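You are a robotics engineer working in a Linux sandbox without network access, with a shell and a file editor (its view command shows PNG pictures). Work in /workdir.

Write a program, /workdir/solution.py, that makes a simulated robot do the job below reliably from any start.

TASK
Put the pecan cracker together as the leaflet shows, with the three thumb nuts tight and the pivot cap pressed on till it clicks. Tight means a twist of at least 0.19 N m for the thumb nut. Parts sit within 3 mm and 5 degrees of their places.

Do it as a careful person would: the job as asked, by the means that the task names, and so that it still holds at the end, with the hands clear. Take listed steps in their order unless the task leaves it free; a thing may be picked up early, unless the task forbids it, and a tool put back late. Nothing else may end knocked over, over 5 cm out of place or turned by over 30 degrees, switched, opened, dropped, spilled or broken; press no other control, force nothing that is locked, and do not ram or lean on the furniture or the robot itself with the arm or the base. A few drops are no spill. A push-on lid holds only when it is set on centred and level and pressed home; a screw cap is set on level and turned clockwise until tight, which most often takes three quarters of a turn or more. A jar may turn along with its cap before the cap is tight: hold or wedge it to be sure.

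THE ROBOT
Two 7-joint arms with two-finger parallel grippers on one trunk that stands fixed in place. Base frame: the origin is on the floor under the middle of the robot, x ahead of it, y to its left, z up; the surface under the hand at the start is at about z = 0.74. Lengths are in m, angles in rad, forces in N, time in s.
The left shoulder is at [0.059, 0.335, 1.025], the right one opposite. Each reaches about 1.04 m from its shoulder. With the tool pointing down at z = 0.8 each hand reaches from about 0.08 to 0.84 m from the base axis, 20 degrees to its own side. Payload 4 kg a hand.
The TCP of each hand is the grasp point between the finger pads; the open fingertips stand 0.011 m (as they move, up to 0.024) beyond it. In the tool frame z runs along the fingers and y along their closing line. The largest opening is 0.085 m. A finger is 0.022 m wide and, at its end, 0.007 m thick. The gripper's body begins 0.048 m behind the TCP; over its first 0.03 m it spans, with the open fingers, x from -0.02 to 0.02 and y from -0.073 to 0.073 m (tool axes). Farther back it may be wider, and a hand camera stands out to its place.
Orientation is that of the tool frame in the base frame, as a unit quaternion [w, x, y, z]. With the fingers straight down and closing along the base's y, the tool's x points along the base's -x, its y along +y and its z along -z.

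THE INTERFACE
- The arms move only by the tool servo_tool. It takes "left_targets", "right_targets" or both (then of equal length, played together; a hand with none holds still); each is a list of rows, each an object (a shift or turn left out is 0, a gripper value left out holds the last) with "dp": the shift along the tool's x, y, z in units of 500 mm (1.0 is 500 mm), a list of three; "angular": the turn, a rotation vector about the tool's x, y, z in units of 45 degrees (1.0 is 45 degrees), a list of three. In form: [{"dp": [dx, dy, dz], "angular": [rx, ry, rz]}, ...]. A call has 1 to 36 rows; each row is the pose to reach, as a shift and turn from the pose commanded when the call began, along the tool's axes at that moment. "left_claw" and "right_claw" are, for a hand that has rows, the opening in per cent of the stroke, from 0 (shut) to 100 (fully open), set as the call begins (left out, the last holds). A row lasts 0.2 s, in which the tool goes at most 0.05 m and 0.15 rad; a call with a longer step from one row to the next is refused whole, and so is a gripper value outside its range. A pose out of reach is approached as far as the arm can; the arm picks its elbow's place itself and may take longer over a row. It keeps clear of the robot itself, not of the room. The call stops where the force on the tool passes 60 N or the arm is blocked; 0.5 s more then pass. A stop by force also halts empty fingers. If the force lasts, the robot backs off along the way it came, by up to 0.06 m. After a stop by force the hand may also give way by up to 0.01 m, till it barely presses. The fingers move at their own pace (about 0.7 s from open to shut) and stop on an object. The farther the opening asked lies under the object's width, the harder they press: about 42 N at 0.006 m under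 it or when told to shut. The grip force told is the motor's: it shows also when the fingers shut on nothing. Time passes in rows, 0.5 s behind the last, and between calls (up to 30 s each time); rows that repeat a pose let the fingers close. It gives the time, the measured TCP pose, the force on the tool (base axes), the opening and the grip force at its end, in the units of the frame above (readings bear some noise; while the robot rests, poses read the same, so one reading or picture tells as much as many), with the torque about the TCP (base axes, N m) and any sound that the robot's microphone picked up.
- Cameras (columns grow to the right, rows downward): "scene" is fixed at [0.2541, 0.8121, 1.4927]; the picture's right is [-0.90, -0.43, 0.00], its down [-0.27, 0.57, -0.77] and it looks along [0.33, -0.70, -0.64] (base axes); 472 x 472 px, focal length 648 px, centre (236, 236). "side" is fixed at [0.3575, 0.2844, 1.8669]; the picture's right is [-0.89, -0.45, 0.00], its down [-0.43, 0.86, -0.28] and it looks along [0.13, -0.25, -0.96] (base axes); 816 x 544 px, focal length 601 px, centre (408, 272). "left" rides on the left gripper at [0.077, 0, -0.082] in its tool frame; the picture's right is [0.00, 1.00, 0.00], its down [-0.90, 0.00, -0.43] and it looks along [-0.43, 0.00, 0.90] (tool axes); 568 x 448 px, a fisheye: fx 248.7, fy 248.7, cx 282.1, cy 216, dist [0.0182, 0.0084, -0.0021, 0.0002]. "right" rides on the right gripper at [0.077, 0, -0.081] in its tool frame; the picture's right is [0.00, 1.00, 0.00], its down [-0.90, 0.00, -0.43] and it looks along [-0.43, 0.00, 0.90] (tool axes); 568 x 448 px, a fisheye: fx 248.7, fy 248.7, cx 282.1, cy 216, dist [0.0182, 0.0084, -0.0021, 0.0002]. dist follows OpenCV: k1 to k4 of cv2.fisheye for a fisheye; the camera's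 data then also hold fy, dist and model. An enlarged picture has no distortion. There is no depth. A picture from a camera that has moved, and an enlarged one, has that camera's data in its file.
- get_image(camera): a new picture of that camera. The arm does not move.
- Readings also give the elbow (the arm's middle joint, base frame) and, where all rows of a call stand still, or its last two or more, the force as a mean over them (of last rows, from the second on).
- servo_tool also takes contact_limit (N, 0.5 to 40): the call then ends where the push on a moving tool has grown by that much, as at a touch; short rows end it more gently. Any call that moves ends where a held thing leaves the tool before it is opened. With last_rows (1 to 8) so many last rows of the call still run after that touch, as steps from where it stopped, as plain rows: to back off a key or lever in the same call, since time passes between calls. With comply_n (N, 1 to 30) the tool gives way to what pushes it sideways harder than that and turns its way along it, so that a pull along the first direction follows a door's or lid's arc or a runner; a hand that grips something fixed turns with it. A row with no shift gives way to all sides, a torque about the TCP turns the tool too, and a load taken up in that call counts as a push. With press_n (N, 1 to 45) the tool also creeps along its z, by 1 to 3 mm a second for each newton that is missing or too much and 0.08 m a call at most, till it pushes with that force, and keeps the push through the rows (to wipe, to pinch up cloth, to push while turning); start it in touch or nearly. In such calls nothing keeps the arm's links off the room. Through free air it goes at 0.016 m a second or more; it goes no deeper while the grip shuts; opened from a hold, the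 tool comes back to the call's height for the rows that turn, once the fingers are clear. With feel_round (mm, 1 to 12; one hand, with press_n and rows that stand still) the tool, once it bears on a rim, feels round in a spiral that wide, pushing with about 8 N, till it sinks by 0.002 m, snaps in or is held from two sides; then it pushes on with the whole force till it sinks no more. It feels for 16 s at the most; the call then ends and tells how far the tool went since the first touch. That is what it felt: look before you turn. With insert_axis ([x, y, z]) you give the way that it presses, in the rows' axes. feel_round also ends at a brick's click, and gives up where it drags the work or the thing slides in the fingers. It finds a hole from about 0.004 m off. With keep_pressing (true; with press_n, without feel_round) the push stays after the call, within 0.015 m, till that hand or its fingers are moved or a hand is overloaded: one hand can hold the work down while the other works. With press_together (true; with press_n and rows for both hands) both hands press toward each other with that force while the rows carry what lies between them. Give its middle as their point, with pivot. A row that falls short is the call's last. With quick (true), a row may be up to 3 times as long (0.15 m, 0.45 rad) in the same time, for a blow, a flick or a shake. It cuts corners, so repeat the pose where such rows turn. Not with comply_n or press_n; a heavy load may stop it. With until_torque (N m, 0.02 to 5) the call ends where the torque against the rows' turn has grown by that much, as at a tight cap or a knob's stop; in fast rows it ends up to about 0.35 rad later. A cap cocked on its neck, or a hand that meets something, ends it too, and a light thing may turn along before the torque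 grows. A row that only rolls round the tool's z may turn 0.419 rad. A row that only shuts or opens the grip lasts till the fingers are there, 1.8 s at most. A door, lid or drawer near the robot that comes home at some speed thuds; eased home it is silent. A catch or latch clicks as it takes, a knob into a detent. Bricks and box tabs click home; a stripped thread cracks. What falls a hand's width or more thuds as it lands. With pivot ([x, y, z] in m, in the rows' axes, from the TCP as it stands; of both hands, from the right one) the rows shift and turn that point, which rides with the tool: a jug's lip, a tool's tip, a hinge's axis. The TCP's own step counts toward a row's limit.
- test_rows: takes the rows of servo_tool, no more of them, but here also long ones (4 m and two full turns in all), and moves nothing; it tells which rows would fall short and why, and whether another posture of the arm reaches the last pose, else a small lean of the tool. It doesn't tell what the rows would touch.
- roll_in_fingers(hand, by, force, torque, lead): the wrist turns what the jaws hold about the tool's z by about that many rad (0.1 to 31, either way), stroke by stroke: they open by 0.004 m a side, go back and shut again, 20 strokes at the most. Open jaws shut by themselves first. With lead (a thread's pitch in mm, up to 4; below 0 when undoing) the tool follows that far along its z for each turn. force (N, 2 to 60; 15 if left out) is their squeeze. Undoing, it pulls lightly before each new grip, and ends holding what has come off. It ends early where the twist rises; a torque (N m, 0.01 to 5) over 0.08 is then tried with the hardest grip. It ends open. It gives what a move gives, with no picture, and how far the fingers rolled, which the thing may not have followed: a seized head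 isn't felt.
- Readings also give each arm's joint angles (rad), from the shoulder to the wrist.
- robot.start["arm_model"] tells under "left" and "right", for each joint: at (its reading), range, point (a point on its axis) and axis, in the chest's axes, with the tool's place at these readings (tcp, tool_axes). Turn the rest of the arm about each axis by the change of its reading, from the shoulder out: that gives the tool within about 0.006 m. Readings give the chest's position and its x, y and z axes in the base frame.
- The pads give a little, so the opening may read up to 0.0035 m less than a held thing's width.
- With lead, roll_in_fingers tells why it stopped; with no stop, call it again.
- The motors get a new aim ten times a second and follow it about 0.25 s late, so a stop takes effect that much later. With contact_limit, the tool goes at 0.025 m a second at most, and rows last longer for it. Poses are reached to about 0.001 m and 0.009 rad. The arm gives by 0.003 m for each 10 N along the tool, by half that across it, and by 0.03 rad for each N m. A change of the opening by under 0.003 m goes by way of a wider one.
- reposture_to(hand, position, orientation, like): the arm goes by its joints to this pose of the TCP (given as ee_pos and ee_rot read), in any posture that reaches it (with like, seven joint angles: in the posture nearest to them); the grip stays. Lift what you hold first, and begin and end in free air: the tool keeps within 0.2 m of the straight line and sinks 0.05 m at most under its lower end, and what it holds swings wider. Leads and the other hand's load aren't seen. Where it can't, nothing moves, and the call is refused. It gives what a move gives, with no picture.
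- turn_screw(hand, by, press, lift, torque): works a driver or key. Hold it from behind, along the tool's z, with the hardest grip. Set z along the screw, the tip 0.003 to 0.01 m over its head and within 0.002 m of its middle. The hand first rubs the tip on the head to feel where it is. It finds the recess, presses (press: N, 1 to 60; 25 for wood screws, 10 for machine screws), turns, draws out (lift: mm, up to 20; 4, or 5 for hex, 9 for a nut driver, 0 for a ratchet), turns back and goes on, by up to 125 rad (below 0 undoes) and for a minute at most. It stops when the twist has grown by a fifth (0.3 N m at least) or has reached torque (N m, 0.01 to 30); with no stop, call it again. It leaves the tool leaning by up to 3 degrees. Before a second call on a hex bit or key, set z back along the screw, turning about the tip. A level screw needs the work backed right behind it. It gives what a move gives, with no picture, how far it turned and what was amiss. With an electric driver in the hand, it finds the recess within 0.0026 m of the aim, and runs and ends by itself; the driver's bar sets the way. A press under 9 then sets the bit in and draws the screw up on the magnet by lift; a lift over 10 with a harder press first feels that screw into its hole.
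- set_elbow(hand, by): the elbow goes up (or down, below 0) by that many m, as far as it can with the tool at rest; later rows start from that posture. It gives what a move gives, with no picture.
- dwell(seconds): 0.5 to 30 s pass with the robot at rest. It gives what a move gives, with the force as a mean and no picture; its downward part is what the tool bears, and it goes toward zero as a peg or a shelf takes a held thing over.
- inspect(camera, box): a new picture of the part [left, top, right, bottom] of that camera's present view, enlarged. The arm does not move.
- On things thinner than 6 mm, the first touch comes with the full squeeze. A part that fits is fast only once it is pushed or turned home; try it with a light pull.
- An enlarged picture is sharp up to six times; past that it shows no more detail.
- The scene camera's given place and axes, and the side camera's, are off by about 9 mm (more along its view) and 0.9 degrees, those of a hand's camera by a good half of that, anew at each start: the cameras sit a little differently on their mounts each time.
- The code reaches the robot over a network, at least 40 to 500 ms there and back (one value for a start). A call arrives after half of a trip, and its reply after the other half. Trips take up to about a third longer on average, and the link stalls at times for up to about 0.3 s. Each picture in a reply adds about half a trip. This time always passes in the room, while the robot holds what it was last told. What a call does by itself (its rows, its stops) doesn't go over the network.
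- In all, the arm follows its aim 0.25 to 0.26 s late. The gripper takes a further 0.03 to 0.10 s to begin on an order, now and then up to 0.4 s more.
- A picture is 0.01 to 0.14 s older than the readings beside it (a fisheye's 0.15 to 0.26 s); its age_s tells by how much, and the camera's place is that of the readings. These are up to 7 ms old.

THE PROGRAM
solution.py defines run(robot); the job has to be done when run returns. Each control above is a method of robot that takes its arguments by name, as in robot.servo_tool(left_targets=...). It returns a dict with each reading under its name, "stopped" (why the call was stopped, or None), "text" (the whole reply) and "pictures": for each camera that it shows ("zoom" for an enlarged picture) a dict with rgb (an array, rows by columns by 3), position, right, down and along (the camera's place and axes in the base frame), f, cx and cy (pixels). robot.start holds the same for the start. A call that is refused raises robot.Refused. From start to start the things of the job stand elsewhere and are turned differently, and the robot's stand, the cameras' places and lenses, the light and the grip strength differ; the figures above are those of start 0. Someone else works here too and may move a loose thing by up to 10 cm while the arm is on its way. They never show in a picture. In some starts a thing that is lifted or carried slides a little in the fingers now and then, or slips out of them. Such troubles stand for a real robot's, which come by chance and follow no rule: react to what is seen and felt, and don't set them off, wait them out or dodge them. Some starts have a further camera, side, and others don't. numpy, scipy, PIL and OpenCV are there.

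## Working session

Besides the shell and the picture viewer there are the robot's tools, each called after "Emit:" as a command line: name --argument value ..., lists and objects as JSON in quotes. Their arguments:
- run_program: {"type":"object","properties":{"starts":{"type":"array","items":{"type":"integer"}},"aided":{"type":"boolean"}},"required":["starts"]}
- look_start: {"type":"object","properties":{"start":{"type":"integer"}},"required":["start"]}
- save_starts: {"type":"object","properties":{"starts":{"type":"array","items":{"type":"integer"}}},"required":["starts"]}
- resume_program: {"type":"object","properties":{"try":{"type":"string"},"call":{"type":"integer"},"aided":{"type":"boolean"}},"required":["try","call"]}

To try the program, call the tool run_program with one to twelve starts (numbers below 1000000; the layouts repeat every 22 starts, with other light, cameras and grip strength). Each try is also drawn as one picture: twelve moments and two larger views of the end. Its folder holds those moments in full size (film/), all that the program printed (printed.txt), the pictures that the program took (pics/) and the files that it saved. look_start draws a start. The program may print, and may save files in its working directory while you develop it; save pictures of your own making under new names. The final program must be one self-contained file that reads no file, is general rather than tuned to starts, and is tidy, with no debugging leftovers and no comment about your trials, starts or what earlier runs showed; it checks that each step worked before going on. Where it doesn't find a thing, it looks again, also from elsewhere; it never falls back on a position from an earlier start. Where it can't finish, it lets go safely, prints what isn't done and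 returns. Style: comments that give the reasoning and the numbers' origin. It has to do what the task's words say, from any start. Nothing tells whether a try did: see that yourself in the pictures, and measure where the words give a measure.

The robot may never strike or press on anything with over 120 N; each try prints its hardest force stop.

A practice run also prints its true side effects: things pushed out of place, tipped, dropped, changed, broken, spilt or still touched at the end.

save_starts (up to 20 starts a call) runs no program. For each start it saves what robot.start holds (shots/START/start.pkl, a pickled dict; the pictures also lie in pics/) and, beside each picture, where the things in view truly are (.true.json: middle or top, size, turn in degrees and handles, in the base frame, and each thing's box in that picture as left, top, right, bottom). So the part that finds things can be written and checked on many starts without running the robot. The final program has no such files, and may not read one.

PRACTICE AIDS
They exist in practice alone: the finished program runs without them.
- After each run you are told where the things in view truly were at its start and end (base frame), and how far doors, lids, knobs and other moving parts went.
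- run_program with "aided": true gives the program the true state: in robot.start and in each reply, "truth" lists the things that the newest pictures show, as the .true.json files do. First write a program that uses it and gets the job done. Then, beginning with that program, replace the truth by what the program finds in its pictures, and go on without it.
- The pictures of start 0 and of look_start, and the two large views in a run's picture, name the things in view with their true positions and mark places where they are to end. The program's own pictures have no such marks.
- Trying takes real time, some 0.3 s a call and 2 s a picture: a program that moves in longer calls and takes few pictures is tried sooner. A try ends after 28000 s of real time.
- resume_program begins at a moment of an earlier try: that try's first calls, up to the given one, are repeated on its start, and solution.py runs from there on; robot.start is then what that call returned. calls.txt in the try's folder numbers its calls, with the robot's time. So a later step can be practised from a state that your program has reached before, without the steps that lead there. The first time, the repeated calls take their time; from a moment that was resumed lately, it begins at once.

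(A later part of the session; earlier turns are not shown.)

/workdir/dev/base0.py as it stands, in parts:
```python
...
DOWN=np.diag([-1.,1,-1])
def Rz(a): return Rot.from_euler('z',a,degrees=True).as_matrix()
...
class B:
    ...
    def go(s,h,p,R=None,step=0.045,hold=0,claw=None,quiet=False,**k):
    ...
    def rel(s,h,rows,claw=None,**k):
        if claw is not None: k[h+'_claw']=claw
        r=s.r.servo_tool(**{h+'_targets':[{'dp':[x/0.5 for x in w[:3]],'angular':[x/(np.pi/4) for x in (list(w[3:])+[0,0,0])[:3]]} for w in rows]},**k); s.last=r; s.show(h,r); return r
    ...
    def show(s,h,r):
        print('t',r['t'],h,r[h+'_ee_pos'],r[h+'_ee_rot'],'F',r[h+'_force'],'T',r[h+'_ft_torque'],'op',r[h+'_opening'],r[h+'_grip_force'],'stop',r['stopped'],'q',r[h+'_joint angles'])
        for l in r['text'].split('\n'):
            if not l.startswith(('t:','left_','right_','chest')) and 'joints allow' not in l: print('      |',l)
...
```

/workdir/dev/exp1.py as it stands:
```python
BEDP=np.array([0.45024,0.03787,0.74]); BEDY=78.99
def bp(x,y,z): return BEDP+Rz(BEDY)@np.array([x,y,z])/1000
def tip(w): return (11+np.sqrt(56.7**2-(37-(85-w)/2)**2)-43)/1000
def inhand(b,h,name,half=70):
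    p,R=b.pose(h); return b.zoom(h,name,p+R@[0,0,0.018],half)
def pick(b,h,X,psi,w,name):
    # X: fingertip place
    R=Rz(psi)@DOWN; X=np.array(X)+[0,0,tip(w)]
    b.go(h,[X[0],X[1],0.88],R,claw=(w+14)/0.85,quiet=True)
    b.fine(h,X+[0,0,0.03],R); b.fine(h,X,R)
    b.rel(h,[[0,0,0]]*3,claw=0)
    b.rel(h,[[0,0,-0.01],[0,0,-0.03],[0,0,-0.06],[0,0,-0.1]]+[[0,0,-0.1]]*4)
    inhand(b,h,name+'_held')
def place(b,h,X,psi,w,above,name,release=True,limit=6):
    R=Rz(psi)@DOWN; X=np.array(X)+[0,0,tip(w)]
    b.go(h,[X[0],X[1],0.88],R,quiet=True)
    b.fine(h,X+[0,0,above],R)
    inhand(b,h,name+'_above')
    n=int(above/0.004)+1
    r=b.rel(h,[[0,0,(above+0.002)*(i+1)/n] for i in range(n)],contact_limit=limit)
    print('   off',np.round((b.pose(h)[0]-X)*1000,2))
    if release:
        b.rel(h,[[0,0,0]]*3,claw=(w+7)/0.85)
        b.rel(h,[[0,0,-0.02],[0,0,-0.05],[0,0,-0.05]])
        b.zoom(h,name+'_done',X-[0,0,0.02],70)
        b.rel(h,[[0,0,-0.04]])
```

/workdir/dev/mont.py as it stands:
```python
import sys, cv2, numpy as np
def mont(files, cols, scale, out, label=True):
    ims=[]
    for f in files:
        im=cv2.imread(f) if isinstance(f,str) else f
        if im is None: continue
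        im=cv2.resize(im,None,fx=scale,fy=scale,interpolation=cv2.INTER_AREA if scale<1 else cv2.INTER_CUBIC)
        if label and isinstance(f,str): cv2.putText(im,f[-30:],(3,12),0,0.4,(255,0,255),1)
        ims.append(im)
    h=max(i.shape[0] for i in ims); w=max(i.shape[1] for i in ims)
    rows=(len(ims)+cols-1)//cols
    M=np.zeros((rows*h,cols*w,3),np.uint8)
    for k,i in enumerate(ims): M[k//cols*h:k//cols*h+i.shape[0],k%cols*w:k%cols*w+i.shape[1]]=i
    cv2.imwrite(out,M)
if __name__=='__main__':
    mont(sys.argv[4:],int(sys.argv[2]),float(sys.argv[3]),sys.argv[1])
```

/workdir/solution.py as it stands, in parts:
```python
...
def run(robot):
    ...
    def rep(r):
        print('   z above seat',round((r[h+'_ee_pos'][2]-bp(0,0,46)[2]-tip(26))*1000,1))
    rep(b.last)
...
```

```bash
cd /workdir; cat dev/em.py; cat dev/geo.py
```

```text
import numpy as np, cv2
from scipy.spatial.transform import Rotation as Rot
MM=1e-3
def ring(x,y,r,n=24):
    a=np.arange(n)*2*np.pi/n
    return np.c_[x+r*np.cos(a),y+r*np.sin(a)]
def outline(x0,x1,y0,y1,r=0,r1=None):
    if not r: return np.array([[x1,y1],[x0,y1],[x0,y0],[x1,y0]],float)
    r1=r if r1 is None else r1
    a=np.radians(np.linspace(0,90,6))
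    return np.vstack([np.c_[x+q*np.cos(a+k*np.pi/2),y+q*np.sin(a+k*np.pi/2)] for k,(x,y,q) in enumerate(((x1-r1,y1-r1,r1),(x0+r,y1-r,r),(x0+r,y0+r,r),(x1-r1,y0+r1,r1)))])
def at(poly,z): return np.c_[poly,np.full(len(poly),z)]
def prism(poly,z0,z1): return np.array([at(poly,z0),at(poly,z1)])
def box(x0,x1,y0,y1,z0,z1,r=0,r1=None): return prism(outline(x0,x1,min(y0,y1),max(y0,y1),r,r1),z0,z1)
def lathe(x,y,*prof): return np.array([at(ring(x,y,r),z) for r,z in prof])
def lying(s): return s[...,[2,0,1]]
class Shape:
    def __init__(self,solids,marks=(),step=1.5,clear=False):
        self.clear=clear
        V=[];E=[];self.planes=[];o=0
        for s in solids:
            K,M,_=s.shape
            nx=np.roll(s,-1,1)
            side=np.cross(nx[1:]-s[:-1],s[1:]-nx[:-1]); side/=np.linalg.norm(side,axis=2,keepdims=True)
            cap=np.cross(s[0,M//3]-s[0,0],s[0,2*M//3]-s[0,0]); cap/=np.linalg.norm(cap)
            N=np.concatenate([np.tile(-cap,(1,M,1)),side,np.tile(cap,(1,M,1))])
            n=np.vstack([side.reshape(-1,3),-cap,cap]); q=np.vstack([s[:-1].reshape(-1,3),s[0,0],s[-1,0]])
            self.planes.append((n,(n*q).sum(1)*MM))
            for k in range(K):
                for m in range(M):
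                    E.append((o+k*M+m,o+k*M+(m+1)%M,N[k,m],N[k+1,m],len(self.planes)-1))
                    if k<K-1: E.append((o+k*M+m,o+(k+1)*M+m,side[k,m-1],side[k,m],len(self.planes)-1))
            V.append(s.reshape(-1,3)); o+=K*M
        up=np.array([0,0,1.])
        for c in marks:
            for m in range(len(c)): E.append((o+m,o+(m+1)%len(c),up,up*0,-1))
            V.append(c); o+=len(c)
        self.V=np.vstack(V)*MM
        S=[]
        for i,j,a,b,sid in E:
            L=np.linalg.norm(self.V[i]-self.V[j])/MM
            if L<1e-6: continue
            n=max(1,int(round(L/step)))
            for t in (np.arange(n)+.5)/n: S.append((i,j,t,*a,*b,sid,min(1,L/n/step)))
        S=np.array(S); i=S[:,0].astype(int); j=S[:,1].astype(int)
        P=self.V[i]+(self.V[j]-self.V[i])*S[:,2:3]
        keep=np.ones(len(S),bool)
        for k,(n,d) in enumerate(self.planes): keep&=~(((P@n.T-d).max(1)<0.1*MM)&(S[:,9]!=k)&(S[:,9]>=0))
        S=S[keep]; self.i=i[keep]; self.j=j[keep]; self.t=S[:,2:3]; self.P=P[keep]
        T=self.V[self.j]-self.V[self.i]; self.T=T/np.linalg.norm(T,axis=1,keepdims=True)
        self.n1=S[:,3:6]; self.n2=S[:,6:9]; self.w=S[:,10]; self.sid=S[:,9]
        self.sharp=(self.n1*self.n2).sum(1)<0.85
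    def hides(self,eye,P):
        hid=np.zeros(len(P),bool)
        for n,d in self.planes:
            a=P@n.T-d+0.15*MM; b=eye@n.T-d+0.15*MM
            with np.errstate(all='ignore'): t=a/(a-b)
            lo=np.where(a>0,np.where(b>0,2,t),0).max(1); hi=np.where((b>0)&(a<=0),t,1).min(1)
            hid|=lo<hi
        return hid
    def visible(self,eye):
        v=eye-self.P
        f1=(v*self.n1).sum(1)>0; f2=(v*self.n2).sum(1)>0
        idx=np.flatnonzero(np.where(self.sharp,f1|f2,f1^f2))
        return idx[~self.hides(eye,self.P[idx])]
def project(pic,cal,X):
    A=np.array([pic['right'],pic['down'],pic['along']])
    C=((X-pic['position'])@A.T-cal[:3])@Rot.from_rotvec(cal[3:6]).as_matrix()
    f=pic['f']*(1+cal[6])
    if pic.get('model')=='fisheye':
        r=np.hypot(C[:,0],C[:,1])+1e-12; th=np.arctan2(r,C[:,2]); k=pic['dist']
        s=th*(1+k[0]*th**2+k[1]*th**4+k[2]*th**6+k[3]*th**8)/r
    else: s=1/np.maximum(C[:,2],1e-3)
    return C[:,:2]*(f*s)[:,None]+[pic['cx']-.5,pic['cy']-.5]
def eye(pic,cal): return pic['position']+cal[:3]@np.array([pic['right'],pic['down'],pic['along']])
def prep(pic):
    if 'img' not in pic:
        g=np.log(cv2.GaussianBlur(pic['rgb'].astype(np.float32),(0,0),0.8)+25)
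        pic['img']=np.dstack([g.mean(2),2*(g[...,0]-g[...,1]),1.0*(g[...,2]-(g[...,0]+g[...,1])/2)])
    return pic['img']
def measure(pic,uv,nrm,reach):
    img=prep(pic); R=int(np.ceil(reach))+2
    s=np.arange(-R,R+1,dtype=np.float32); tan=nrm[:,::-1]*[-1,1]
    prof=0
    for o in (-1.5,0,1.5):
        q=(uv+o*tan)[:,None]+nrm[:,None]*s[None,:,None]
        prof=prof+cv2.remap(img,q[...,0].astype(np.float32),q[...,1].astype(np.float32),cv2.INTER_LINEAR,borderMode=cv2.BORDER_REPLICATE)/3
    g=np.linalg.norm(prof[:,2:]-prof[:,:-2],axis=2)/2; s=s[1:-1]
    peak=(g[:,1:-1]>=g[:,:-2])&(g[:,1:-1]>g[:,2:])
    sc=peak*np.sqrt(g[:,1:-1])*np.exp(-0.5*(s[1:-1]/(0.6*reach))**2)
    k=sc.argmax(1)+1; r=np.arange(len(uv))
    a,b,c=g[r,k-1],g[r,k],g[r,k+1]
    d=s[k]+np.clip(0.5*(a-c)/np.minimum(a-2*b+c,-1e-9),-.5,.5)
    return d,np.where(sc.max(1)>0,b,0)
def pose(v):
    return np.array(v[:3]),Rot.from_rotvec(v[3:6]).as_matrix()
def samples(shape,pic,cal,p,R):
    idx=shape.visible(R.T@(eye(pic,cal)-p))
    X=shape.P[idx]@R.T+p
    uv=project(pic,cal,X); t=project(pic,cal,X+shape.T[idx]@R.T*1e-4)-uv
    L=np.linalg.norm(t,axis=1)+1e-12; nrm=t[:,::-1]*[-1,1]/L[:,None]
    h,w=pic['rgb'].shape[:2]
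    ok=(uv>4).all(1)&(uv[:,0]<w-5)&(uv[:,1]<h-5)
    return idx[ok],uv[ok],nrm[ok],L[ok]*10
def draw(shape,pic,cal,p,R,s=1,im=None,col=(255,0,255)):
    if im is None: im=cv2.resize(pic['rgb'][:,:,::-1],None,fx=s,fy=s,interpolation=cv2.INTER_CUBIC)
    for u in samples(shape,pic,cal,p,R)[1]:
        cv2.circle(im,tuple(np.round(((u+.5)*s-.5)*16).astype(int)),int(12*min(s,1.3)),col,-1,cv2.LINE_AA,4)
    return im
import sys,pickle,glob
sys.path.insert(0,'/workdir/dev')
from em import *
from mont import mont
def load(f): return pickle.load(open(f,'rb'))
def geofit(build,G,free,pics,cal,pv,calfree,pfree,reaches,step=1.5,verbose=True):
    G=dict(G); cal=np.array(cal,float); pv=np.array(pv,float)
    def verts(G):
        s,m=build(G); return np.vstack([x.reshape(-1,3) for x in s]+list(m))*MM
    for reach in reaches:
        sh=Shape(*build(G),step=step); p,R=pose(pv)
        obs=[]
        for pic in pics:
            idx,uv,nrm,L=samples(sh,pic,cal,p,R)
            if len(idx)<5: continue
            ppm=pic['f']/np.linalg.norm(p-pic['position'])*MM
            d,g=measure(pic,uv,nrm,max(2.,reach*ppm))
            obs.append((pic,idx,uv+nrm*d[:,None],nrm,np.clip(g/0.05,0,1)**2*sh.w[idx],ppm))
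        def res(x):
            g=dict(G); c=cal.copy(); v=pv.copy()
            for k,a in zip(free,x): g[k]+=a
            c[calfree]+=x[len(free):len(free)+len(calfree)]*1e-3; v[pfree]+=x[len(free)+len(calfree):]*1e-3
            V=verts(g); P=V[sh.i]+(V[sh.j]-V[sh.i])*sh.t; p,R=pose(v); X=P@R.T+p
            return np.concatenate([((project(pic,c,X[idx])-t)*n).sum(1)/ppm for pic,idx,t,n,w,ppm in obs]),g,c,v
        n=len(free)+len(calfree)+len(pfree); r0=res(np.zeros(n))[0]
        J=np.array([(res(np.eye(n)[k]*0.01)[0]-r0)/0.01 for k in range(n)]).T
        w0=np.concatenate([o[4] for o in obs]); x=np.zeros(n)
        for it in range(8):
            r=r0+J@x; w=w0/(1+(r/max(0.15,reach*0.25))**2)
            H=J.T@(J*w[:,None])+np.eye(n)*0.02
            x=-np.linalg.solve(H,J.T@(w*r0))
        r,G,cal,pv=res(x)
        if verbose: print('reach',reach,'med',np.round(np.median(abs(r[w0>0.5])),3),'cal',np.round(cal*1e3,2),'pose',np.round(pv[:3]*1e3,2),np.round(np.degrees(pv[3:]),2))
    print({k:round(float(v),2) for k,v in G.items()})
    return G,cal,pv
def bed(g):
    y=g['y']
    S=[np.array([at(outline(g['L0']+c,g['L1']-c,-g['W']+c,g['W']-c,g['r']-c),zz) for c,zz in ((g['c0'],g['z0']),(0,g['z0']+g['c0']),(0,g['z1']-g['c1']),(g['c1'],g['z1']))])]
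    z=g['z1']
    S.append(box(g['wx0'],g['wx1'],y-g['wy'],y+g['wy'],z,g['wz']))
    for s in (1,-1):
        S.append(box(g['tx0'],g['tx1'],y+s*g['ty0'],y+s*g['ty1'],z,g['tz']))
        S.append(box(g['wx1'],g['ax1'],y+s*g['ay0'],y+s*g['ay1'],z,g['az']))
        S.append(box(g['gx1'],g['gx2'],y+s*g['gy0'],y+s*g['gy1'],z,g['gz']))
        S.append(box(g['gx0'],g['gx1'],y+s*g['gy2'],y+s*g['gy1'],z,g['gz']))
        S.append(box(g['gx2'],g['gx3'],y+s*g['gy2'],y+s*g['gy1'],z,g['gz']))
        S.append(lathe(g['sx'],g['sy']+s*g['sd'],(g['sr'],g['tz']+9),(g['sr'],g['sz']-g['sc']),(g['sr2'],g['sz'])))
        S.append(lathe(g['px'],g['py']+s*g['pd'],(g['pr'],z),(g['pr'],g['pz']-2),(g['pr']-1.5,g['pz'])))
    S.append(lathe(g['Ax'],g['Ay'],(g['sr'],z+26),(g['sr'],g['Az']-g['sc']),(g['sr2'],g['Az'])))
    S.append(lathe(g['Px'],g['Py'],(g['Pr'],z),(g['Pr'],g['Pz']-g['Pc']),(g['Pr2'],g['Pz'])))
    return S,[at(outline(g['lx0'],g['lx1'],g['ly0'],g['ly1']),z+g['lz'])]
BED=dict(L0=-145,L1=145,c0=1,c1=1,y=12,W=56,z0=2,z1=12,r=12,wx0=-141,wx1=-129.5,wy=21,wz=32,tx0=-25.7,tx1=6,ty0=10.6,ty1=37,tz=32,ax1=-101,ay0=15.7,ay1=21,az=18,gx0=-93,gx1=-89,gx2=-31.5,gx3=-27,gy0=24,gy1=27.8,gy2=16,gz=18,sx=-10,sy=12,sd=28,sr=3,sr2=2,sc=1.5,sz=56,px=130,py=-18,pd=20,pr=3.7,pz=22,Ax=-114,Ay=12,Az=58,Px=85,Py=-18,Pr=4.8,Pr2=3,Pc=2,Pz=44,lx0=-130,lx1=-39,ly0=-49.5,ly1=-33.3,lz=0)
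def anvil(g): return [box(-g['a'],g['a'],-g['b'],g['b'],g['z0'],g['h'],g['r']),lying(lathe(0,g['nz'],(g['nr'],g['a']),(g['nr'],g['nx'])))],[at(ring(0,0,g['hr']),g['h'])]
ANV=dict(a=15,b=15,z0=0,h=26,r=2,nz=13,nr=8.5,nx=27,hr=4)
def ram(g): return [box(g['x0'],g['x1'],-g['b'],g['b'],g['z0'],g['h']),lying(lathe(0,g['nz'],(g['nr'],g['nx']),(g['nr'],g['x0']))),lathe(0,0,(g['pr'],g['h']),(g['pr'],g['pz']-g['pc']),(g['pr2'],g['pz']))],[]
RAM=dict(x0=-60,x1=8,b=10,z0=0,h=20,nz=11,nr=8.5,nx=-72,pr=4,pr2=2,pc=3,pz=40)
def kee(g): return [box(-g['a'],g['a'],-g['b'],g['b'],g['z0'],g['h'],g['r'])],[at(ring(s*g['d'],0,g['hr']),g['h']) for s in (1,-1)]
KEE=dict(a=38,b=14,z0=0,h=10,r=3,d=28,hr=4)
def bar(g): return [box(g['x0'],g['x1'],-g['b'],g['b'],g['z0'],g['h'],g['r'],g['b']-.01)],[at(ring(s*g['d'],0,g[k]),g['h']) for s,k in ((1,'hr1'),(-1,'hr0'))]
BAR=dict(x0=-39.5,x1=39.5,b=9.5,z0=0,h=10,r=5,d=30,hr0=4.6,hr1=4.6)
def gua(g):
    b,t,h,s,c=g['b'],g['t'],g['h'],g['s'],g['c']
    o=[(b,g['z0']),(b,s),(c,h),(-c,h),(-b,s),(-b,g['z0'])]; i=[(b-t,g['z0']),(b-t,s-t/2),(c-t/2,h-t),(-c+t/2,h-t),(-b+t,s-t/2),(-b+t,g['z0'])]
    return [lying(prism(np.array([o[k],o[k+1],i[k+1],i[k]]),-g['a'],g['a'])) for k in range(5)],[]
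def gua2(g):
    b,t,h,s,c=g['b'],g['t'],g['h'],g['s'],g['c']
    return [lying(prism(np.array([(b,g['z0']),(b,s),(c,h),(-c,h),(-b,s),(-b,g['z0'])]),-g['a'],g['a']))],[]
GUA=dict(a=27.5,b=23,t=2.5,h=40,s=33,c=15,z0=0)
def nut(g): return [lathe(0,0,(g['r'],g['z0']),(g['r'],g['h']))],[at(ring(0,0,g['hr']),g['h'])]
NUT=dict(r=12.7,z0=4,h=15,hr=3.2)
def cap(g): return [lathe(0,0,(g['r'],g['z0']),(g['r'],g['s']),(g['r2'],g['h']))],[]
CAP=dict(r=10,z0=0,s=12,h=16,r2=8)
def lev(g): return [lathe(0,0,(g['R'],g['z0']),(g['R'],g['h'])),
   prism(outline(0,g['cy'],-g['cr'],g['cr'],0.5,g['cr']-.01)@np.array([[0,1],[-1,0.]]),g['z0'],g['h']),
   lathe(0,g['d'],(g['pr'],g['h']),(g['pr'],g['pz']-g['pc']),(g['pr2'],g['pz'])),
   box(0,g['ax'],-g['ab'],g['ab'],g['az0'],g['az1']),
   lying(lathe(0,g['hz'],(g['hr0'],g['ax']),(g['hr'],g['ax']+6),(g['hr'],g['hx1']),(g['hr1'],g['hx2']),(g['hr2'],g['hx3'])))],[at(ring(0,0,g['hole']),g['h'])]
LEV=dict(R=13,z0=0,h=20,cy=39,cr=9,d=30,pr=4,pr2=2,pc=3,pz=40,ax=85,ab=6,az0=3,az1=17,hz=10,hr0=8,hr=10,hx1=140,hr1=8,hx2=151,hr2=3,hx3=156,hole=5.5)
```

```bash
cd /workdir; cat dev/pk.py dev/mont.py; ls runs/010_start21 runs/008_start21 runs/007_start21 shots/21 shots/21/pics; python3 dev/pk.py out/m1.png 3 0.8 runs/010_start21/a.pkl runs/010_start21/b.pkl runs/010_start21/c.pkl; cat runs/008_start21/calls.txt | cut -c1-160 | tail -30
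```

```text
import sys,pickle,cv2
sys.path.insert(0,'/workdir/dev')
from mont import mont
ims=[]
for f in sys.argv[4:]:
    im=pickle.load(open(f,'rb'))['rgb'][:,:,::-1].copy(); cv2.putText(im,f.split('/')[-1][:-4],(3,14),0,0.5,(255,0,255),1); ims.append(im)
mont(ims,int(sys.argv[2]),float(sys.argv[3]),sys.argv[1])
import sys, cv2, numpy as np
def mont(files, cols, scale, out, label=True):
    ims=[]
    for f in files:
        im=cv2.imread(f) if isinstance(f,str) else f
        if im is None: continue
        im=cv2.resize(im,None,fx=scale,fy=scale,interpolation=cv2.INTER_AREA if scale<1 else cv2.INTER_CUBIC)
        if label and isinstance(f,str): cv2.putText(im,f[-30:],(3,12),0,0.4,(255,0,255),1)
        ims.append(im)
    h=max(i.shape[0] for i in ims); w=max(i.shape[1] for i in ims)
    rows=(len(ims)+cols-1)//cols
    M=np.zeros((rows*h,cols*w,3),np.uint8)
    for k,i in enumerate(ims): M[k//cols*h:k//cols*h+i.shape[0],k%cols*w:k%cols*w+i.shape[1]]=i
    cv2.imwrite(out,M)
if __name__=='__main__':
    mont(sys.argv[4:],int(sys.argv[2]),float(sys.argv[3]),sys.argv[1])
runs/007_start21:
anv00.pkl
anv01.pkl
anv02.pkl
anv03.pkl
bar00.pkl
bar01.pkl
bar02.pkl
bar03.pkl
bed00.pkl
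bed01.pkl
bed02.pkl
bed03.pkl
bed04.pkl
bed05.pkl
bed06.pkl
bed07.pkl
bed08.pkl
bed09.pkl
bed10.pkl
bed11.pkl
bed12.pkl
bed13.pkl
bed14.pkl
bed15.pkl
bed16.pkl
bed17.pkl
bed18.pkl
bed19.pkl
bed20.pkl
bed21.pkl
bed22.pkl
bed23.pkl
bed24.pkl
bed25.pkl
bed26.pkl
bed27.pkl
bed28.pkl
bed29.pkl
bed30.pkl
bed31.pkl
bed32.pkl
bed33.pkl
bed34.pkl
bed35.pkl
bed36.pkl
bed37.pkl
bed38.pkl
bed39.pkl
calls.txt
cap00.pkl
cap01.pkl
cap02.pkl
cap03.pkl
film
film.png
gua00.pkl
gua01.pkl
gua02.pkl
gua03.pkl
hub00.pkl
hub01.pkl
hub02.pkl
hub03.pkl
kee00.pkl
kee01.pkl
kee02.pkl
kee03.pkl
lev00.pkl
lev01.pkl
lev02.pkl
lev03.pkl
nut00.pkl
nut01.pkl
nut02.pkl
nut03.pkl
nutr00.pkl
nutr01.pkl
nutr02.pkl
nutr03.pkl
pics
printed.txt
ram00.pkl
ram01.pkl
ram02.pkl
ram03.pkl
solution.py

runs/008_start21:
anv_above.pkl
anv_done.pkl
anv_held.pkl
calls.txt
film
film.png
nut_above.pkl
nut_held.pkl
nut_on.pkl
nut_roll0.pkl
nut_roll1.pkl
nut_roll2.pkl
pics
printed.txt
solution.py

runs/010_start21:
a.pkl
b.pkl
c.pkl
calls.txt
film
film.png
pics
printed.txt
solution.py

shots/21:
pics
start.pkl

shots/21/pics:
000_left.json
000_left.png
000_left.true.json
000_right.json
000_right.png
000_right.true.json
000_scene.json
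000_scene.png
000_scene.true.json
000_side.json
000_side.png
000_side.true.json
42 81.2 s servo_tool
43 83.4 s servo_tool
44 85.3 s servo_tool
45 86.8 s servo_tool
46 88.1 s servo_tool
47 89.5 s servo_tool
48 90.9 s servo_tool
49 92.3 s servo_tool
50 93.7 s servo_tool
51 95.1 s servo_tool
52 96.5 s servo_tool
53 97.8 s servo_tool
54 99.7 s servo_tool
55 102.5 s servo_tool
56 102.7 s inspect
57 105.8 s servo_tool
58 107.4 s servo_tool
59 108.8 s servo_tool
60 110.1 s servo_tool
61 111.5 s servo_tool
62 112.9 s servo_tool
63 113.1 s inspect
64 114.8 s servo_tool
65 115.0 s inspect
66 145.3 s roll_in_fingers
67 145.6 s inspect
68 147.9 s roll_in_fingers
69 148.2 s inspect
70 150.7 s roll_in_fingers
71 150.9 s inspect
```

View /workdir/out/m1.png

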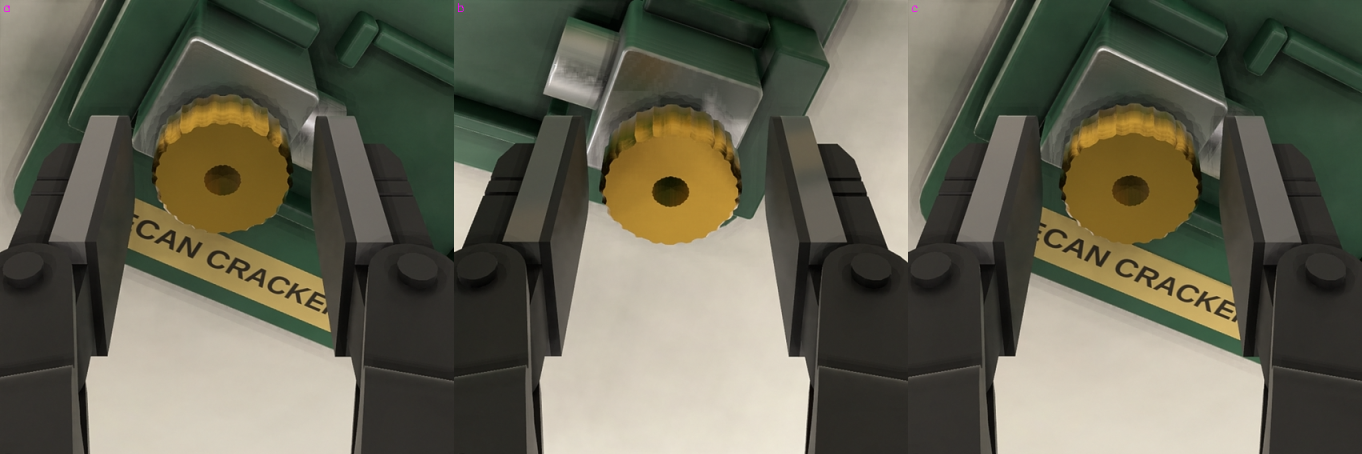

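View /workdir/start0/pics/000_side.png

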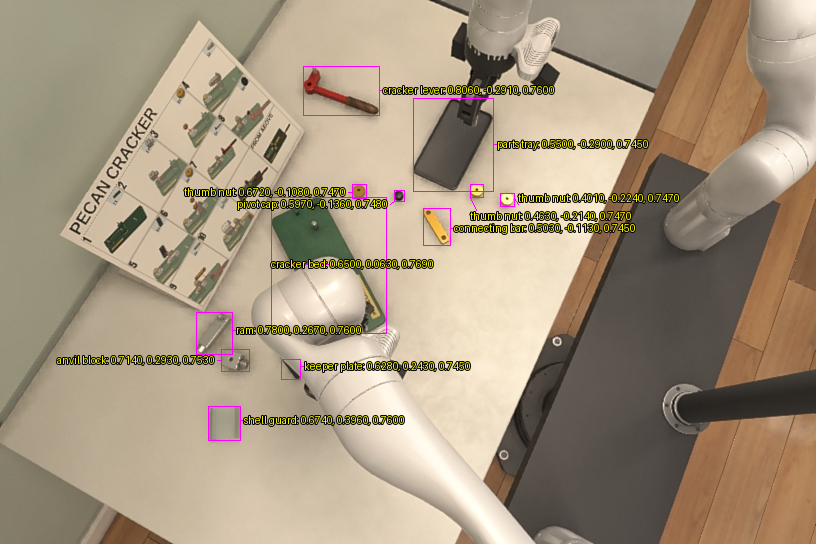

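```bash
cd /workdir; tail -5 runs/010_start21/calls.txt; cat runs/008_start21/printed.txt | cut -c1-700 | tail -32
cat > dev/run_a.py <<'EOF'
def run(robot):
    b=B(robot); h='left'
    def rep(r):
        b.last=r; b.show(h,r)
        print('   z above seat',round((r[h+'_ee_pos'][2]-bp(0,0,46)[2]-tip(26))*1000,1))
    b.go(h,bp(-113,12,50)+[0,0,tip(26)],Rz(-150)@DOWN,hold=2)
    inhand(b,h,'a')
    for i in range(5):
        r=robot.roll_in_fingers(hand=h,by=6.28,force=15,torque=0.25,lead=1.5); rep(r)
        inhand(b,h,'r%d'%i)
EOF
cat dev/base0.py dev/exp1.py dev/run_a.py > solution.py
```

```text
85 147.9 s servo_tool
86 149.7 s servo_tool
87 151.5 s servo_tool
88 153.5 s servo_tool
89 153.7 s inspect
t 31.8 left [0.4504, 0.3007, 0.7542] [-0.002, -0.501, 0.865, 0.001] F [0.2, 0.1, 0.2] T [-0.01, -0.02, -0.02] op 0.0767 0.2 stop None q [-0.127, 0.71, -0.281, 2.035, 0.424, 0.456, 1.618]
t 33.1 left [0.4491, 0.2998, 0.8794] [0.003, -0.501, 0.865, -0.005] F [-0.3, 0.3, -0.6] T [-0.01, -0.01, 0.0] op 0.0767 0.1 stop None q [-0.271, 0.452, -0.464, 1.941, 0.272, 0.799, 1.747]
fine 4 [ 0.4 -0.1  0. ] [-0.0029  0.0028 -0.0003]
fine 4 [-0.3 -0.3  0.4] [-0.0042 -0.0043 -0.0003]
t 51.5 left [0.7109, 0.0805, 0.7752] [0.0, 0.714, -0.7, 0.003] F [-0.9, 0.1, -0.5] T [-0.05, 0.03, 0.0] op 0.0299 37.7 stop None q [0.3, 1.227, -0.241, 0.635, 0.234, 1.292, 1.105]
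t 53.9 left [0.7105, 0.0826, 0.8764] [0.0, 0.714, -0.7, 0.003] F [0.6, -0.1, -2.2] T [-0.01, 0.0, -0.01] op 0.0299 37.9 stop None q [0.309, 1.145, -0.244, 0.49, 0.222, 1.515, 1.127]
fine 4 [-0.38  0.26  0.5 ] [ 0.0062  0.0051 -0.0048]
t 71.0 left [0.4167, -0.0704, 0.7892] [0.003, 0.773, 0.634, -0.001] F [-1.6, 0.6, 2.9] T [0.06, 0.1, 0.05] op 0.0299 38.1 stop None q [1.045, 0.829, 0.351, 1.524, -0.347, 0.846, -1.943]
   off [-0.18  0.36  0.3 ]
t 73.5 left [0.4166, -0.0702, 0.7892] [0.004, 0.773, 0.634, 0.0] F [0.1, -0.2, 0.3] T [-0.01, -0.01, -0.02] op 0.0372 0.0 stop None q [1.045, 0.827, 0.351, 1.525, -0.347, 0.843, -1.941]
t 74.9 left [0.417, -0.0695, 0.8377] [0.002, 0.773, 0.635, -0.003] F [0.4, -0.1, 0.0] T [0.0, -0.02, 0.0] op 0.0372 0.0 stop None q [1.054, 0.756, 0.375, 1.489, -0.321, 0.956, -1.96]
t 76.4 left [0.4168, -0.0692, 0.879] [0.003, 0.773, 0.635, -0.003] F [0.2, -0.1, 0.2] T [-0.02, -0.02, -0.01] op 0.0372 0.1 stop None q [1.063, 0.7, 0.393, 1.443, -0.297, 1.052, -1.981]
fine 4 [0.2 0.3 0.7] [-0.0042 -0.0047  0.    ]
fine 4 [-0.4 -0.3  0.3] [-0.0023  0.0079  0.    ]
t 99.7 left [0.6966, -0.0072, 0.7704] [0.004, -0.5, 0.866, 0.001] F [0.2, 0.2, 0.4] T [0.03, -0.01, 0.01] op 0.0254 37.8 stop None q [0.483, 1.333, -0.038, 0.38, 0.045, 1.428, 1.597]
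t 102.5 left [0.6939, -0.009, 0.8704] [0.004, -0.5, 0.866, 0.001] F [1.0, -0.5, -0.6] T [0.03, 0.02, -0.03] op 0.0254 37.7 stop None q [0.492, 1.34, -0.026, 0.042, 0.035, 1.758, 1.604]
fine 4 [0.12 0.36 0.1 ] [ 0.0042 -0.0047  0.0044]
t 114.8 left [0.4173, -0.0716, 0.822] [0.003, 0.867, -0.498, 0.001] F [-0.2, 0.0, -1.2] T [0.01, 0.0, 0.04] op 0.0254 37.4 stop stopped in row 4 (left hand): the force on the tool changed by as much as was asked; the commanded pose now lies on the row's line, as far along as the tool got q [0.99, 0.77, 0.258, 1.492, -0.234, 0.906, 0.386]
      | stopped in row 4 (left hand): the force on the tool changed by as much as was asked; the commanded pose now lies on the row's line, as far along as the tool got
   off [ 0.42 -0.84 11.8 ]
t 145.3 left [0.4156, -0.0701, 0.8247] [-0.001, -0.688, 0.725, -0.001] F [-0.2, 0.8, 1.1] T [0.03, -0.01, 0.01] op 0.0 30.2 stop the grip shut on nothing q [0.805, 0.761, -0.061, 1.485, 0.051, 0.895, 0.742]
      | fingers rolled: 4.363
      | strokes: 3
      | stopped: the grip shut on nothing
t 147.9 left [0.4156, -0.0702, 0.8247] [-0.001, -0.688, 0.725, -0.001] F [-0.6, -0.2, -0.3] T [0.0, 0.02, 0.0] op 0.0 30.4 stop the jaws are shut, and hold nothing q [0.805, 0.761, -0.061, 1.485, 0.051, 0.895, 0.742]
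      | fingers rolled: 0.0
      | strokes: 0
      | stopped: the jaws are shut, and hold nothing
t 150.7 left [0.4156, -0.0702, 0.8247] [-0.001, -0.688, 0.725, -0.001] F [0.0, 0.2, 0.3] T [0.0, 0.02, -0.06] op 0.0 30.7 stop the jaws are shut, and hold nothing q [0.805, 0.761, -0.061, 1.485, 0.051, 0.895, 0.742]
      | fingers rolled: 0.0
      | strokes: 0
      | stopped: the jaws are shut, and hold nothing
```

Emit:
resume_program --try "010_start21" --call 89

```text
start 21: the program ran to its end; ended at 315 s after 13 calls; force stops 0; side effects: none; picture: runs/011_start21/film.png
truly, at the start (base frame, m): cracker bed middle [0.45, 0.038, 0.769], turned 79.0 degrees; anvil block middle [0.711, 0.075, 0.753], turned -89.0 degrees; ram middle [0.697, 0.241, 0.76], turned -37.0 degrees; keeper plate middle [0.784, 0.229, 0.745], turned -27.0 degrees; cracker lever middle [0.728, -0.129, 0.76], turned -164.0 degrees; connecting bar middle [0.621, 0.062, 0.745], turned -174.0 degrees; shell guard middle [0.578, 0.286, 0.76], turned -120.0 degrees; thumb nut middle [0.745, -0.4, 0.747], turned 119.0 degrees; thumb nut middle [0.412, -0.254, 0.747], turned -97.0 degrees; thumb nut middle [0.697, -0.007, 0.747], turned -21.0 degrees; pivot cap middle [0.744, -0.291, 0.748], turned 109.0 degrees; parts tray middle [0.55, -0.29, 0.745], turned -90.0 degrees
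truly, at the end (base frame, m): cracker bed middle [0.45, 0.038, 0.769], turned 79.0 degrees; anvil block middle [0.418, -0.065, 0.767], turned 79.0 degrees; ram middle [0.697, 0.241, 0.76], turned -37.0 degrees; keeper plate middle [0.784, 0.229, 0.745], turned -27.0 degrees; cracker lever middle [0.728, -0.129, 0.76], turned -164.0 degrees; connecting bar middle [0.621, 0.062, 0.745], turned -174.0 degrees; shell guard middle [0.578, 0.286, 0.76], turned -120.0 degrees; thumb nut middle [0.745, -0.4, 0.747], turned 119.0 degrees; thumb nut middle [0.412, -0.254, 0.747], turned -97.0 degrees; thumb nut middle [0.416, -0.071, 0.788], turned 135.0 degrees; pivot cap middle [0.744, -0.291, 0.748], turned 109.0 degrees; parts tray middle [0.55, -0.29, 0.745], turned -90.0 degrees
t 160.2 left [0.4199, -0.0705, 0.8127] [0.003, 0.965, 0.261, 0.002] F [-0.4, 0.5, -0.7] T [0.01, 0.0, -0.02] op 0.0343 0.1 stop None q [1.328, 0.935, 0.913, 1.513, -0.803, 1.089, -0.759]
t 183.4 left [0.4167, -0.0704, 0.8124] [0.003, -0.261, 0.965, -0.005] F [0.2, -0.4, 0.4] T [0.01, -0.03, 0.01] op 0.0389 0.2 stop None q [0.639, 0.808, -0.351, 1.494, 0.328, 0.885, 1.517]
      | fingers rolled: 6.283
      | strokes: 3
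   z above seat 2.2
t 216.4 left [0.4165, -0.0703, 0.8121] [0.002, -0.262, 0.965, -0.008] F [0.1, -0.2, -0.8] T [-0.04, 0.0, -0.01] op 0.0396 0.1 stop None q [0.557, 0.836, -0.496, 1.501, 0.463, 0.904, 1.415]
      | fingers rolled: 6.283
      | strokes: 4
   z above seat 1.9
t 248.7 left [0.4164, -0.0703, 0.8115] [0.003, -0.262, 0.965, -0.011] F [-0.5, 0.2, -0.4] T [0.01, 0.01, 0.0] op 0.0384 0.2 stop None q [0.534, 0.845, -0.536, 1.506, 0.501, 0.908, 1.386]
      | fingers rolled: 6.283
      | strokes: 4
   z above seat 1.3
t 281.7 left [0.4163, -0.07, 0.811] [0.007, -0.261, 0.965, -0.017] F [0.5, -0.1, 1.1] T [0.0, 0.01, 0.02] op 0.0384 0.0 stop None q [0.524, 0.841, -0.552, 1.524, 0.527, 0.888, 1.365]
      | fingers rolled: 6.283
      | strokes: 4
   z above seat 0.8
t 314.4 left [0.4158, -0.0696, 0.8103] [0.011, -0.263, 0.964, -0.026] F [0.2, 0.1, -0.3] T [0.03, -0.04, 0.02] op 0.0384 0.0 stop None q [0.515, 0.834, -0.56, 1.552, 0.546, 0.855, 1.34]
      | fingers rolled: 6.283
      | strokes: 4
   z above seat 0.1
```

```bash
cd /workdir; d=runs/011_start21; python3 dev/pk.py out/m1.png 3 0.8 $d/a.pkl $d/r0.pkl $d/r1.pkl $d/r2.pkl $d/r3.pkl $d/r4.pkl; ls $d; cat $d/calls.txt | tail -14
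```

```text
a.pkl
calls.txt
film
film.png
pics
printed.txt
r0.pkl
r1.pkl
r2.pkl
r3.pkl
r4.pkl
solution.py
89 153.1 s inspect
90 158.0 s servo_tool
91 160.2 s servo_tool
92 160.4 s inspect
93 183.4 s roll_in_fingers
94 183.7 s inspect
95 216.4 s roll_in_fingers
96 216.7 s inspect
97 248.7 s roll_in_fingers
98 249.0 s inspect
99 281.7 s roll_in_fingers
100 282.0 s inspect
101 314.4 s roll_in_fingers
102 314.6 s inspect
```

View /workdir/out/m1.png

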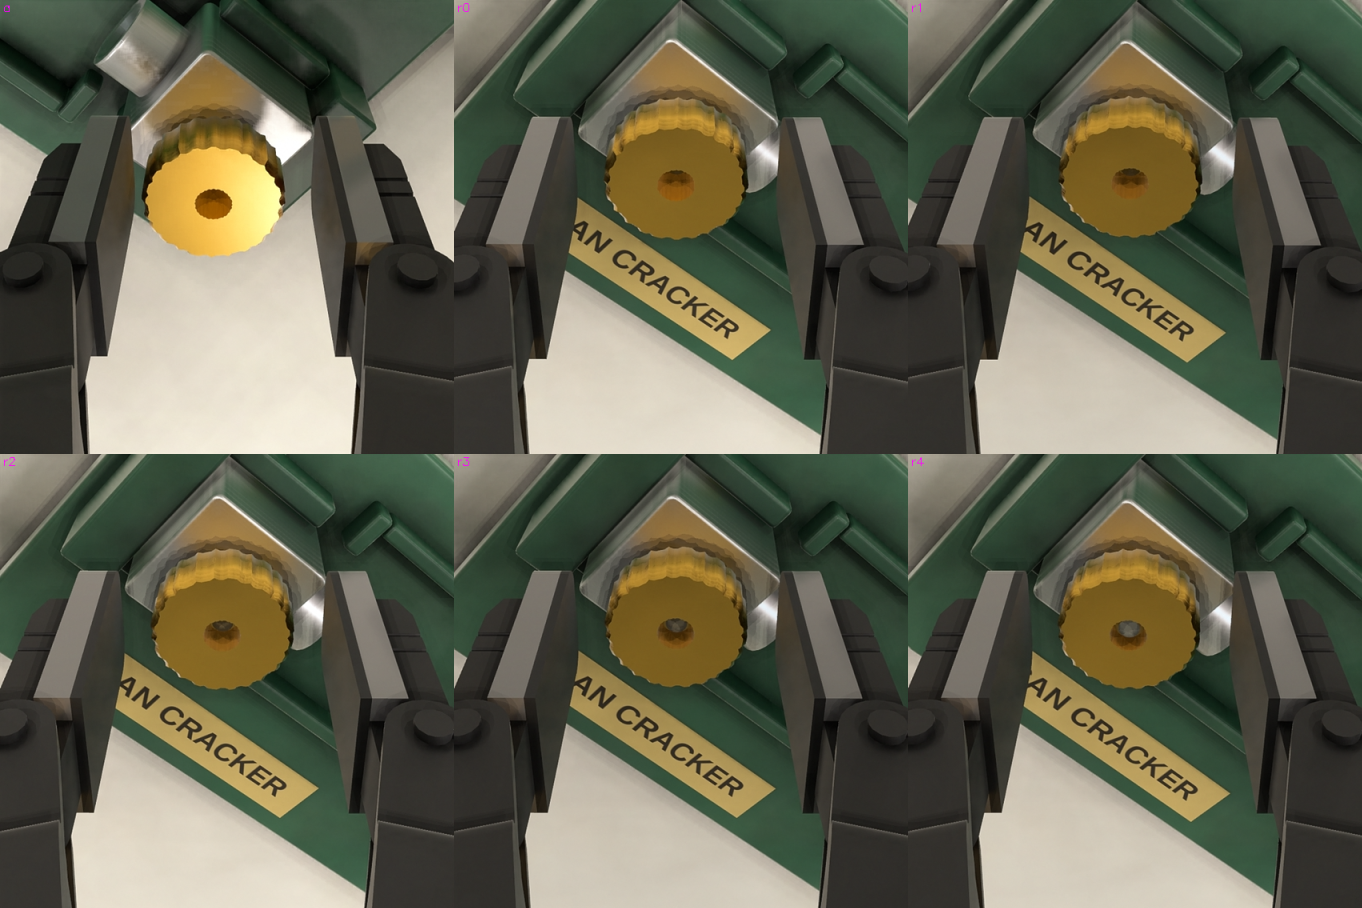

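```bash
cd /workdir; cat > dev/run_a.py <<'EOF'
def run(robot):
    b=B(robot); h='left'
    def rep(r):
        b.last=r; b.show(h,r)
        print('   z above seat',round((r[h+'_ee_pos'][2]-bp(0,0,46)[2]-tip(26))*1000,1))
    b.go(h,bp(-113,12,47)+[0,0,tip(26)],Rz(-150)@DOWN,hold=2)
    inhand(b,h,'a')
    for i in range(2):
        r=robot.roll_in_fingers(hand=h,by=20,force=15,torque=0.25,lead=1.0); rep(r)
        print(r.keys()); print(r['text'])
        inhand(b,h,'r%d'%i)
    b.rel(h,[[0,0,0]]*3,claw=0)
    b.rel(h,[[0,0,0]]*6)
    for i in range(6):
        b.rel(h,[[0,0,0,0,0,0.01*k] for k in range(1,3)]+[[0,0,0,0,0,0.02]]*6)
    for i in range(6):
        b.rel(h,[[0,0,0,0,0,0.02*k] for k in range(1,3)]+[[0,0,0,0,0,0.04]]*6)
EOF
cat dev/base0.py dev/exp1.py dev/run_a.py > solution.py
```

```text
(no output)
```

Emit:
resume_program --try "011_start21" --call 102

```text
start 21: the program ran to its end; ended at 383 s after 21 calls; force stops 0; side effects: ck nut2 is still touched; picture: runs/012_start21/film.png
truly, at the start (base frame, m): cracker bed middle [0.45, 0.038, 0.769], turned 79.0 degrees; anvil block middle [0.711, 0.075, 0.753], turned -89.0 degrees; ram middle [0.697, 0.241, 0.76], turned -37.0 degrees; keeper plate middle [0.784, 0.229, 0.745], turned -27.0 degrees; cracker lever middle [0.728, -0.129, 0.76], turned -164.0 degrees; connecting bar middle [0.621, 0.062, 0.745], turned -174.0 degrees; shell guard middle [0.578, 0.286, 0.76], turned -120.0 degrees; thumb nut middle [0.745, -0.4, 0.747], turned 119.0 degrees; thumb nut middle [0.412, -0.254, 0.747], turned -97.0 degrees; thumb nut middle [0.697, -0.007, 0.747], turned -21.0 degrees; pivot cap middle [0.744, -0.291, 0.748], turned 109.0 degrees; parts tray middle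 [0.55, -0.29, 0.745], turned -90.0 degrees
truly, at the end (base frame, m): cracker bed middle [0.45, 0.038, 0.769], turned 79.0 degrees; anvil block middle [0.418, -0.065, 0.767], turned 79.0 degrees; ram middle [0.697, 0.241, 0.76], turned -37.0 degrees; keeper plate middle [0.784, 0.229, 0.745], turned -27.0 degrees; cracker lever middle [0.728, -0.129, 0.76], turned -164.0 degrees; connecting bar middle [0.621, 0.062, 0.745], turned -174.0 degrees; shell guard middle [0.578, 0.286, 0.76], turned -120.0 degrees; thumb nut middle [0.745, -0.4, 0.747], turned 119.0 degrees; thumb nut middle [0.412, -0.254, 0.747], turned -97.0 degrees; thumb nut middle [0.416, -0.071, 0.787], turned 9.0 degrees; pivot cap middle [0.744, -0.291, 0.748], turned 109.0 degrees; parts tray middle [0.55, -0.29, 0.745], turned -90.0 degrees
6 stop None q [0.812, 0.785, -0.052, 1.487, 0.047, 0.873, -0.3]
t 353.1 left [0.4168, -0.0711, 0.811] [0.0, 0.959, -0.285, -0.001] F [-0.3, -0.6, -0.3] T [0.0, -0.1, 0.0] op 0.0253 38.0 stop None q [0.81, 0.785, -0.052, 1.487, 0.047, 0.873, -0.3]
t 355.5 left [0.4168, -0.0711, 0.811] [0.0, 0.957, -0.291, -0.001] F [-1.2, -0.6, 0.2] T [0.11, -0.12, -0.01] op 0.0253 37.6 stop None q [0.81, 0.785, -0.054, 1.487, 0.051, 0.873, -0.29]
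t 357.9 left [0.4168, -0.0712, 0.811] [-0.001, 0.954, -0.3, 0.0] F [0.7, 0.5, 0.4] T [0.04, 0.03, 0.06] op 0.0253 37.4 stop None q [0.808, 0.785, -0.059, 1.487, 0.056, 0.873, -0.276]
t 360.2 left [0.4168, -0.0712, 0.811] [-0.001, 0.951, -0.308, 0.0] F [-0.9, -0.9, -0.7] T [0.04, -0.15, 0.16] op 0.0253 38.0 stop None q [0.806, 0.785, -0.063, 1.487, 0.061, 0.873, -0.264]
t 362.6 left [0.4168, -0.0712, 0.8109] [-0.001, 0.947, -0.32, 0.0] F [1.1, -1.0, -0.2] T [-0.1, 0.09, 0.31] op 0.0256 37.6 stop None q [0.803, 0.785, -0.07, 1.487, 0.066, 0.873, -0.244]
t 365.0 left [0.4168, -0.0712, 0.8109] [-0.001, 0.945, -0.327, 0.0] F [0.3, 0.5, -0.1] T [0.04, -0.1, 0.26] op 0.0256 37.6 stop None q [0.799, 0.785, -0.073, 1.485, 0.072, 0.873, -0.23]
t 367.4 left [0.4168, -0.0712, 0.8109] [-0.002, 0.941, -0.339, 0.001] F [-0.2, 0.9, 0.4] T [0.1, -0.18, 0.16] op 0.0256 38.2 stop None q [0.798, 0.787, -0.079, 1.485, 0.077, 0.873, -0.213]
t 369.8 left [0.4168, -0.0713, 0.8109] [-0.002, 0.935, -0.356, 0.001] F [0.1, -0.9, 0.0] T [-0.13, 0.03, 0.35] op 0.0256 37.9 stop None q [0.792, 0.787, -0.089, 1.485, 0.087, 0.873, -0.183]
t 372.9 left [0.4166, -0.0712, 0.8109] [-0.002, 0.926, -0.377, 0.0] F [0.4, -0.9, -1.8] T [0.04, -0.08, 0.0] op 0.0256 38.0 stop None q [0.785, 0.787, -0.101, 1.485, 0.098, 0.874, -0.147]
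t 375.3 left [0.4168, -0.0714, 0.8109] [-0.002, 0.92, -0.393, 0.0] F [-2.8, -2.2, -0.3] T [0.03, 0.03, 0.14] op 0.0261 37.6 stop None q [0.778, 0.789, -0.112, 1.484, 0.106, 0.876, -0.117]
t 377.7 left [0.4168, -0.0713, 0.811] [0.001, 0.911, -0.412, 0.0] F [-2.5, -3.0, 0.0] T [-0.05, 0.1, 0.18] op 0.0261 37.5 stop None q [0.768, 0.787, -0.124, 1.489, 0.113, 0.871, -0.08]
t 380.1 left [0.4168, -0.0713, 0.8111] [-0.001, 0.903, -0.43, -0.003] F [-0.7, -1.1, -0.5] T [0.11, -0.15, 0.06] op 0.0261 38.0 stop None q [0.764, 0.792, -0.134, 1.478, 0.124, 0.883, -0.049]
t 382.5 left [0.4164, -0.0709, 0.8111] [0.0, 0.894, -0.449, -0.001] F [0.2, -2.7, -0.6] T [-0.03, -0.13, 0.03] op 0.0261 37.9 stop None q [0.757, 0.791, -0.145, 1.485, 0.134, 0.876, -0.016]
```

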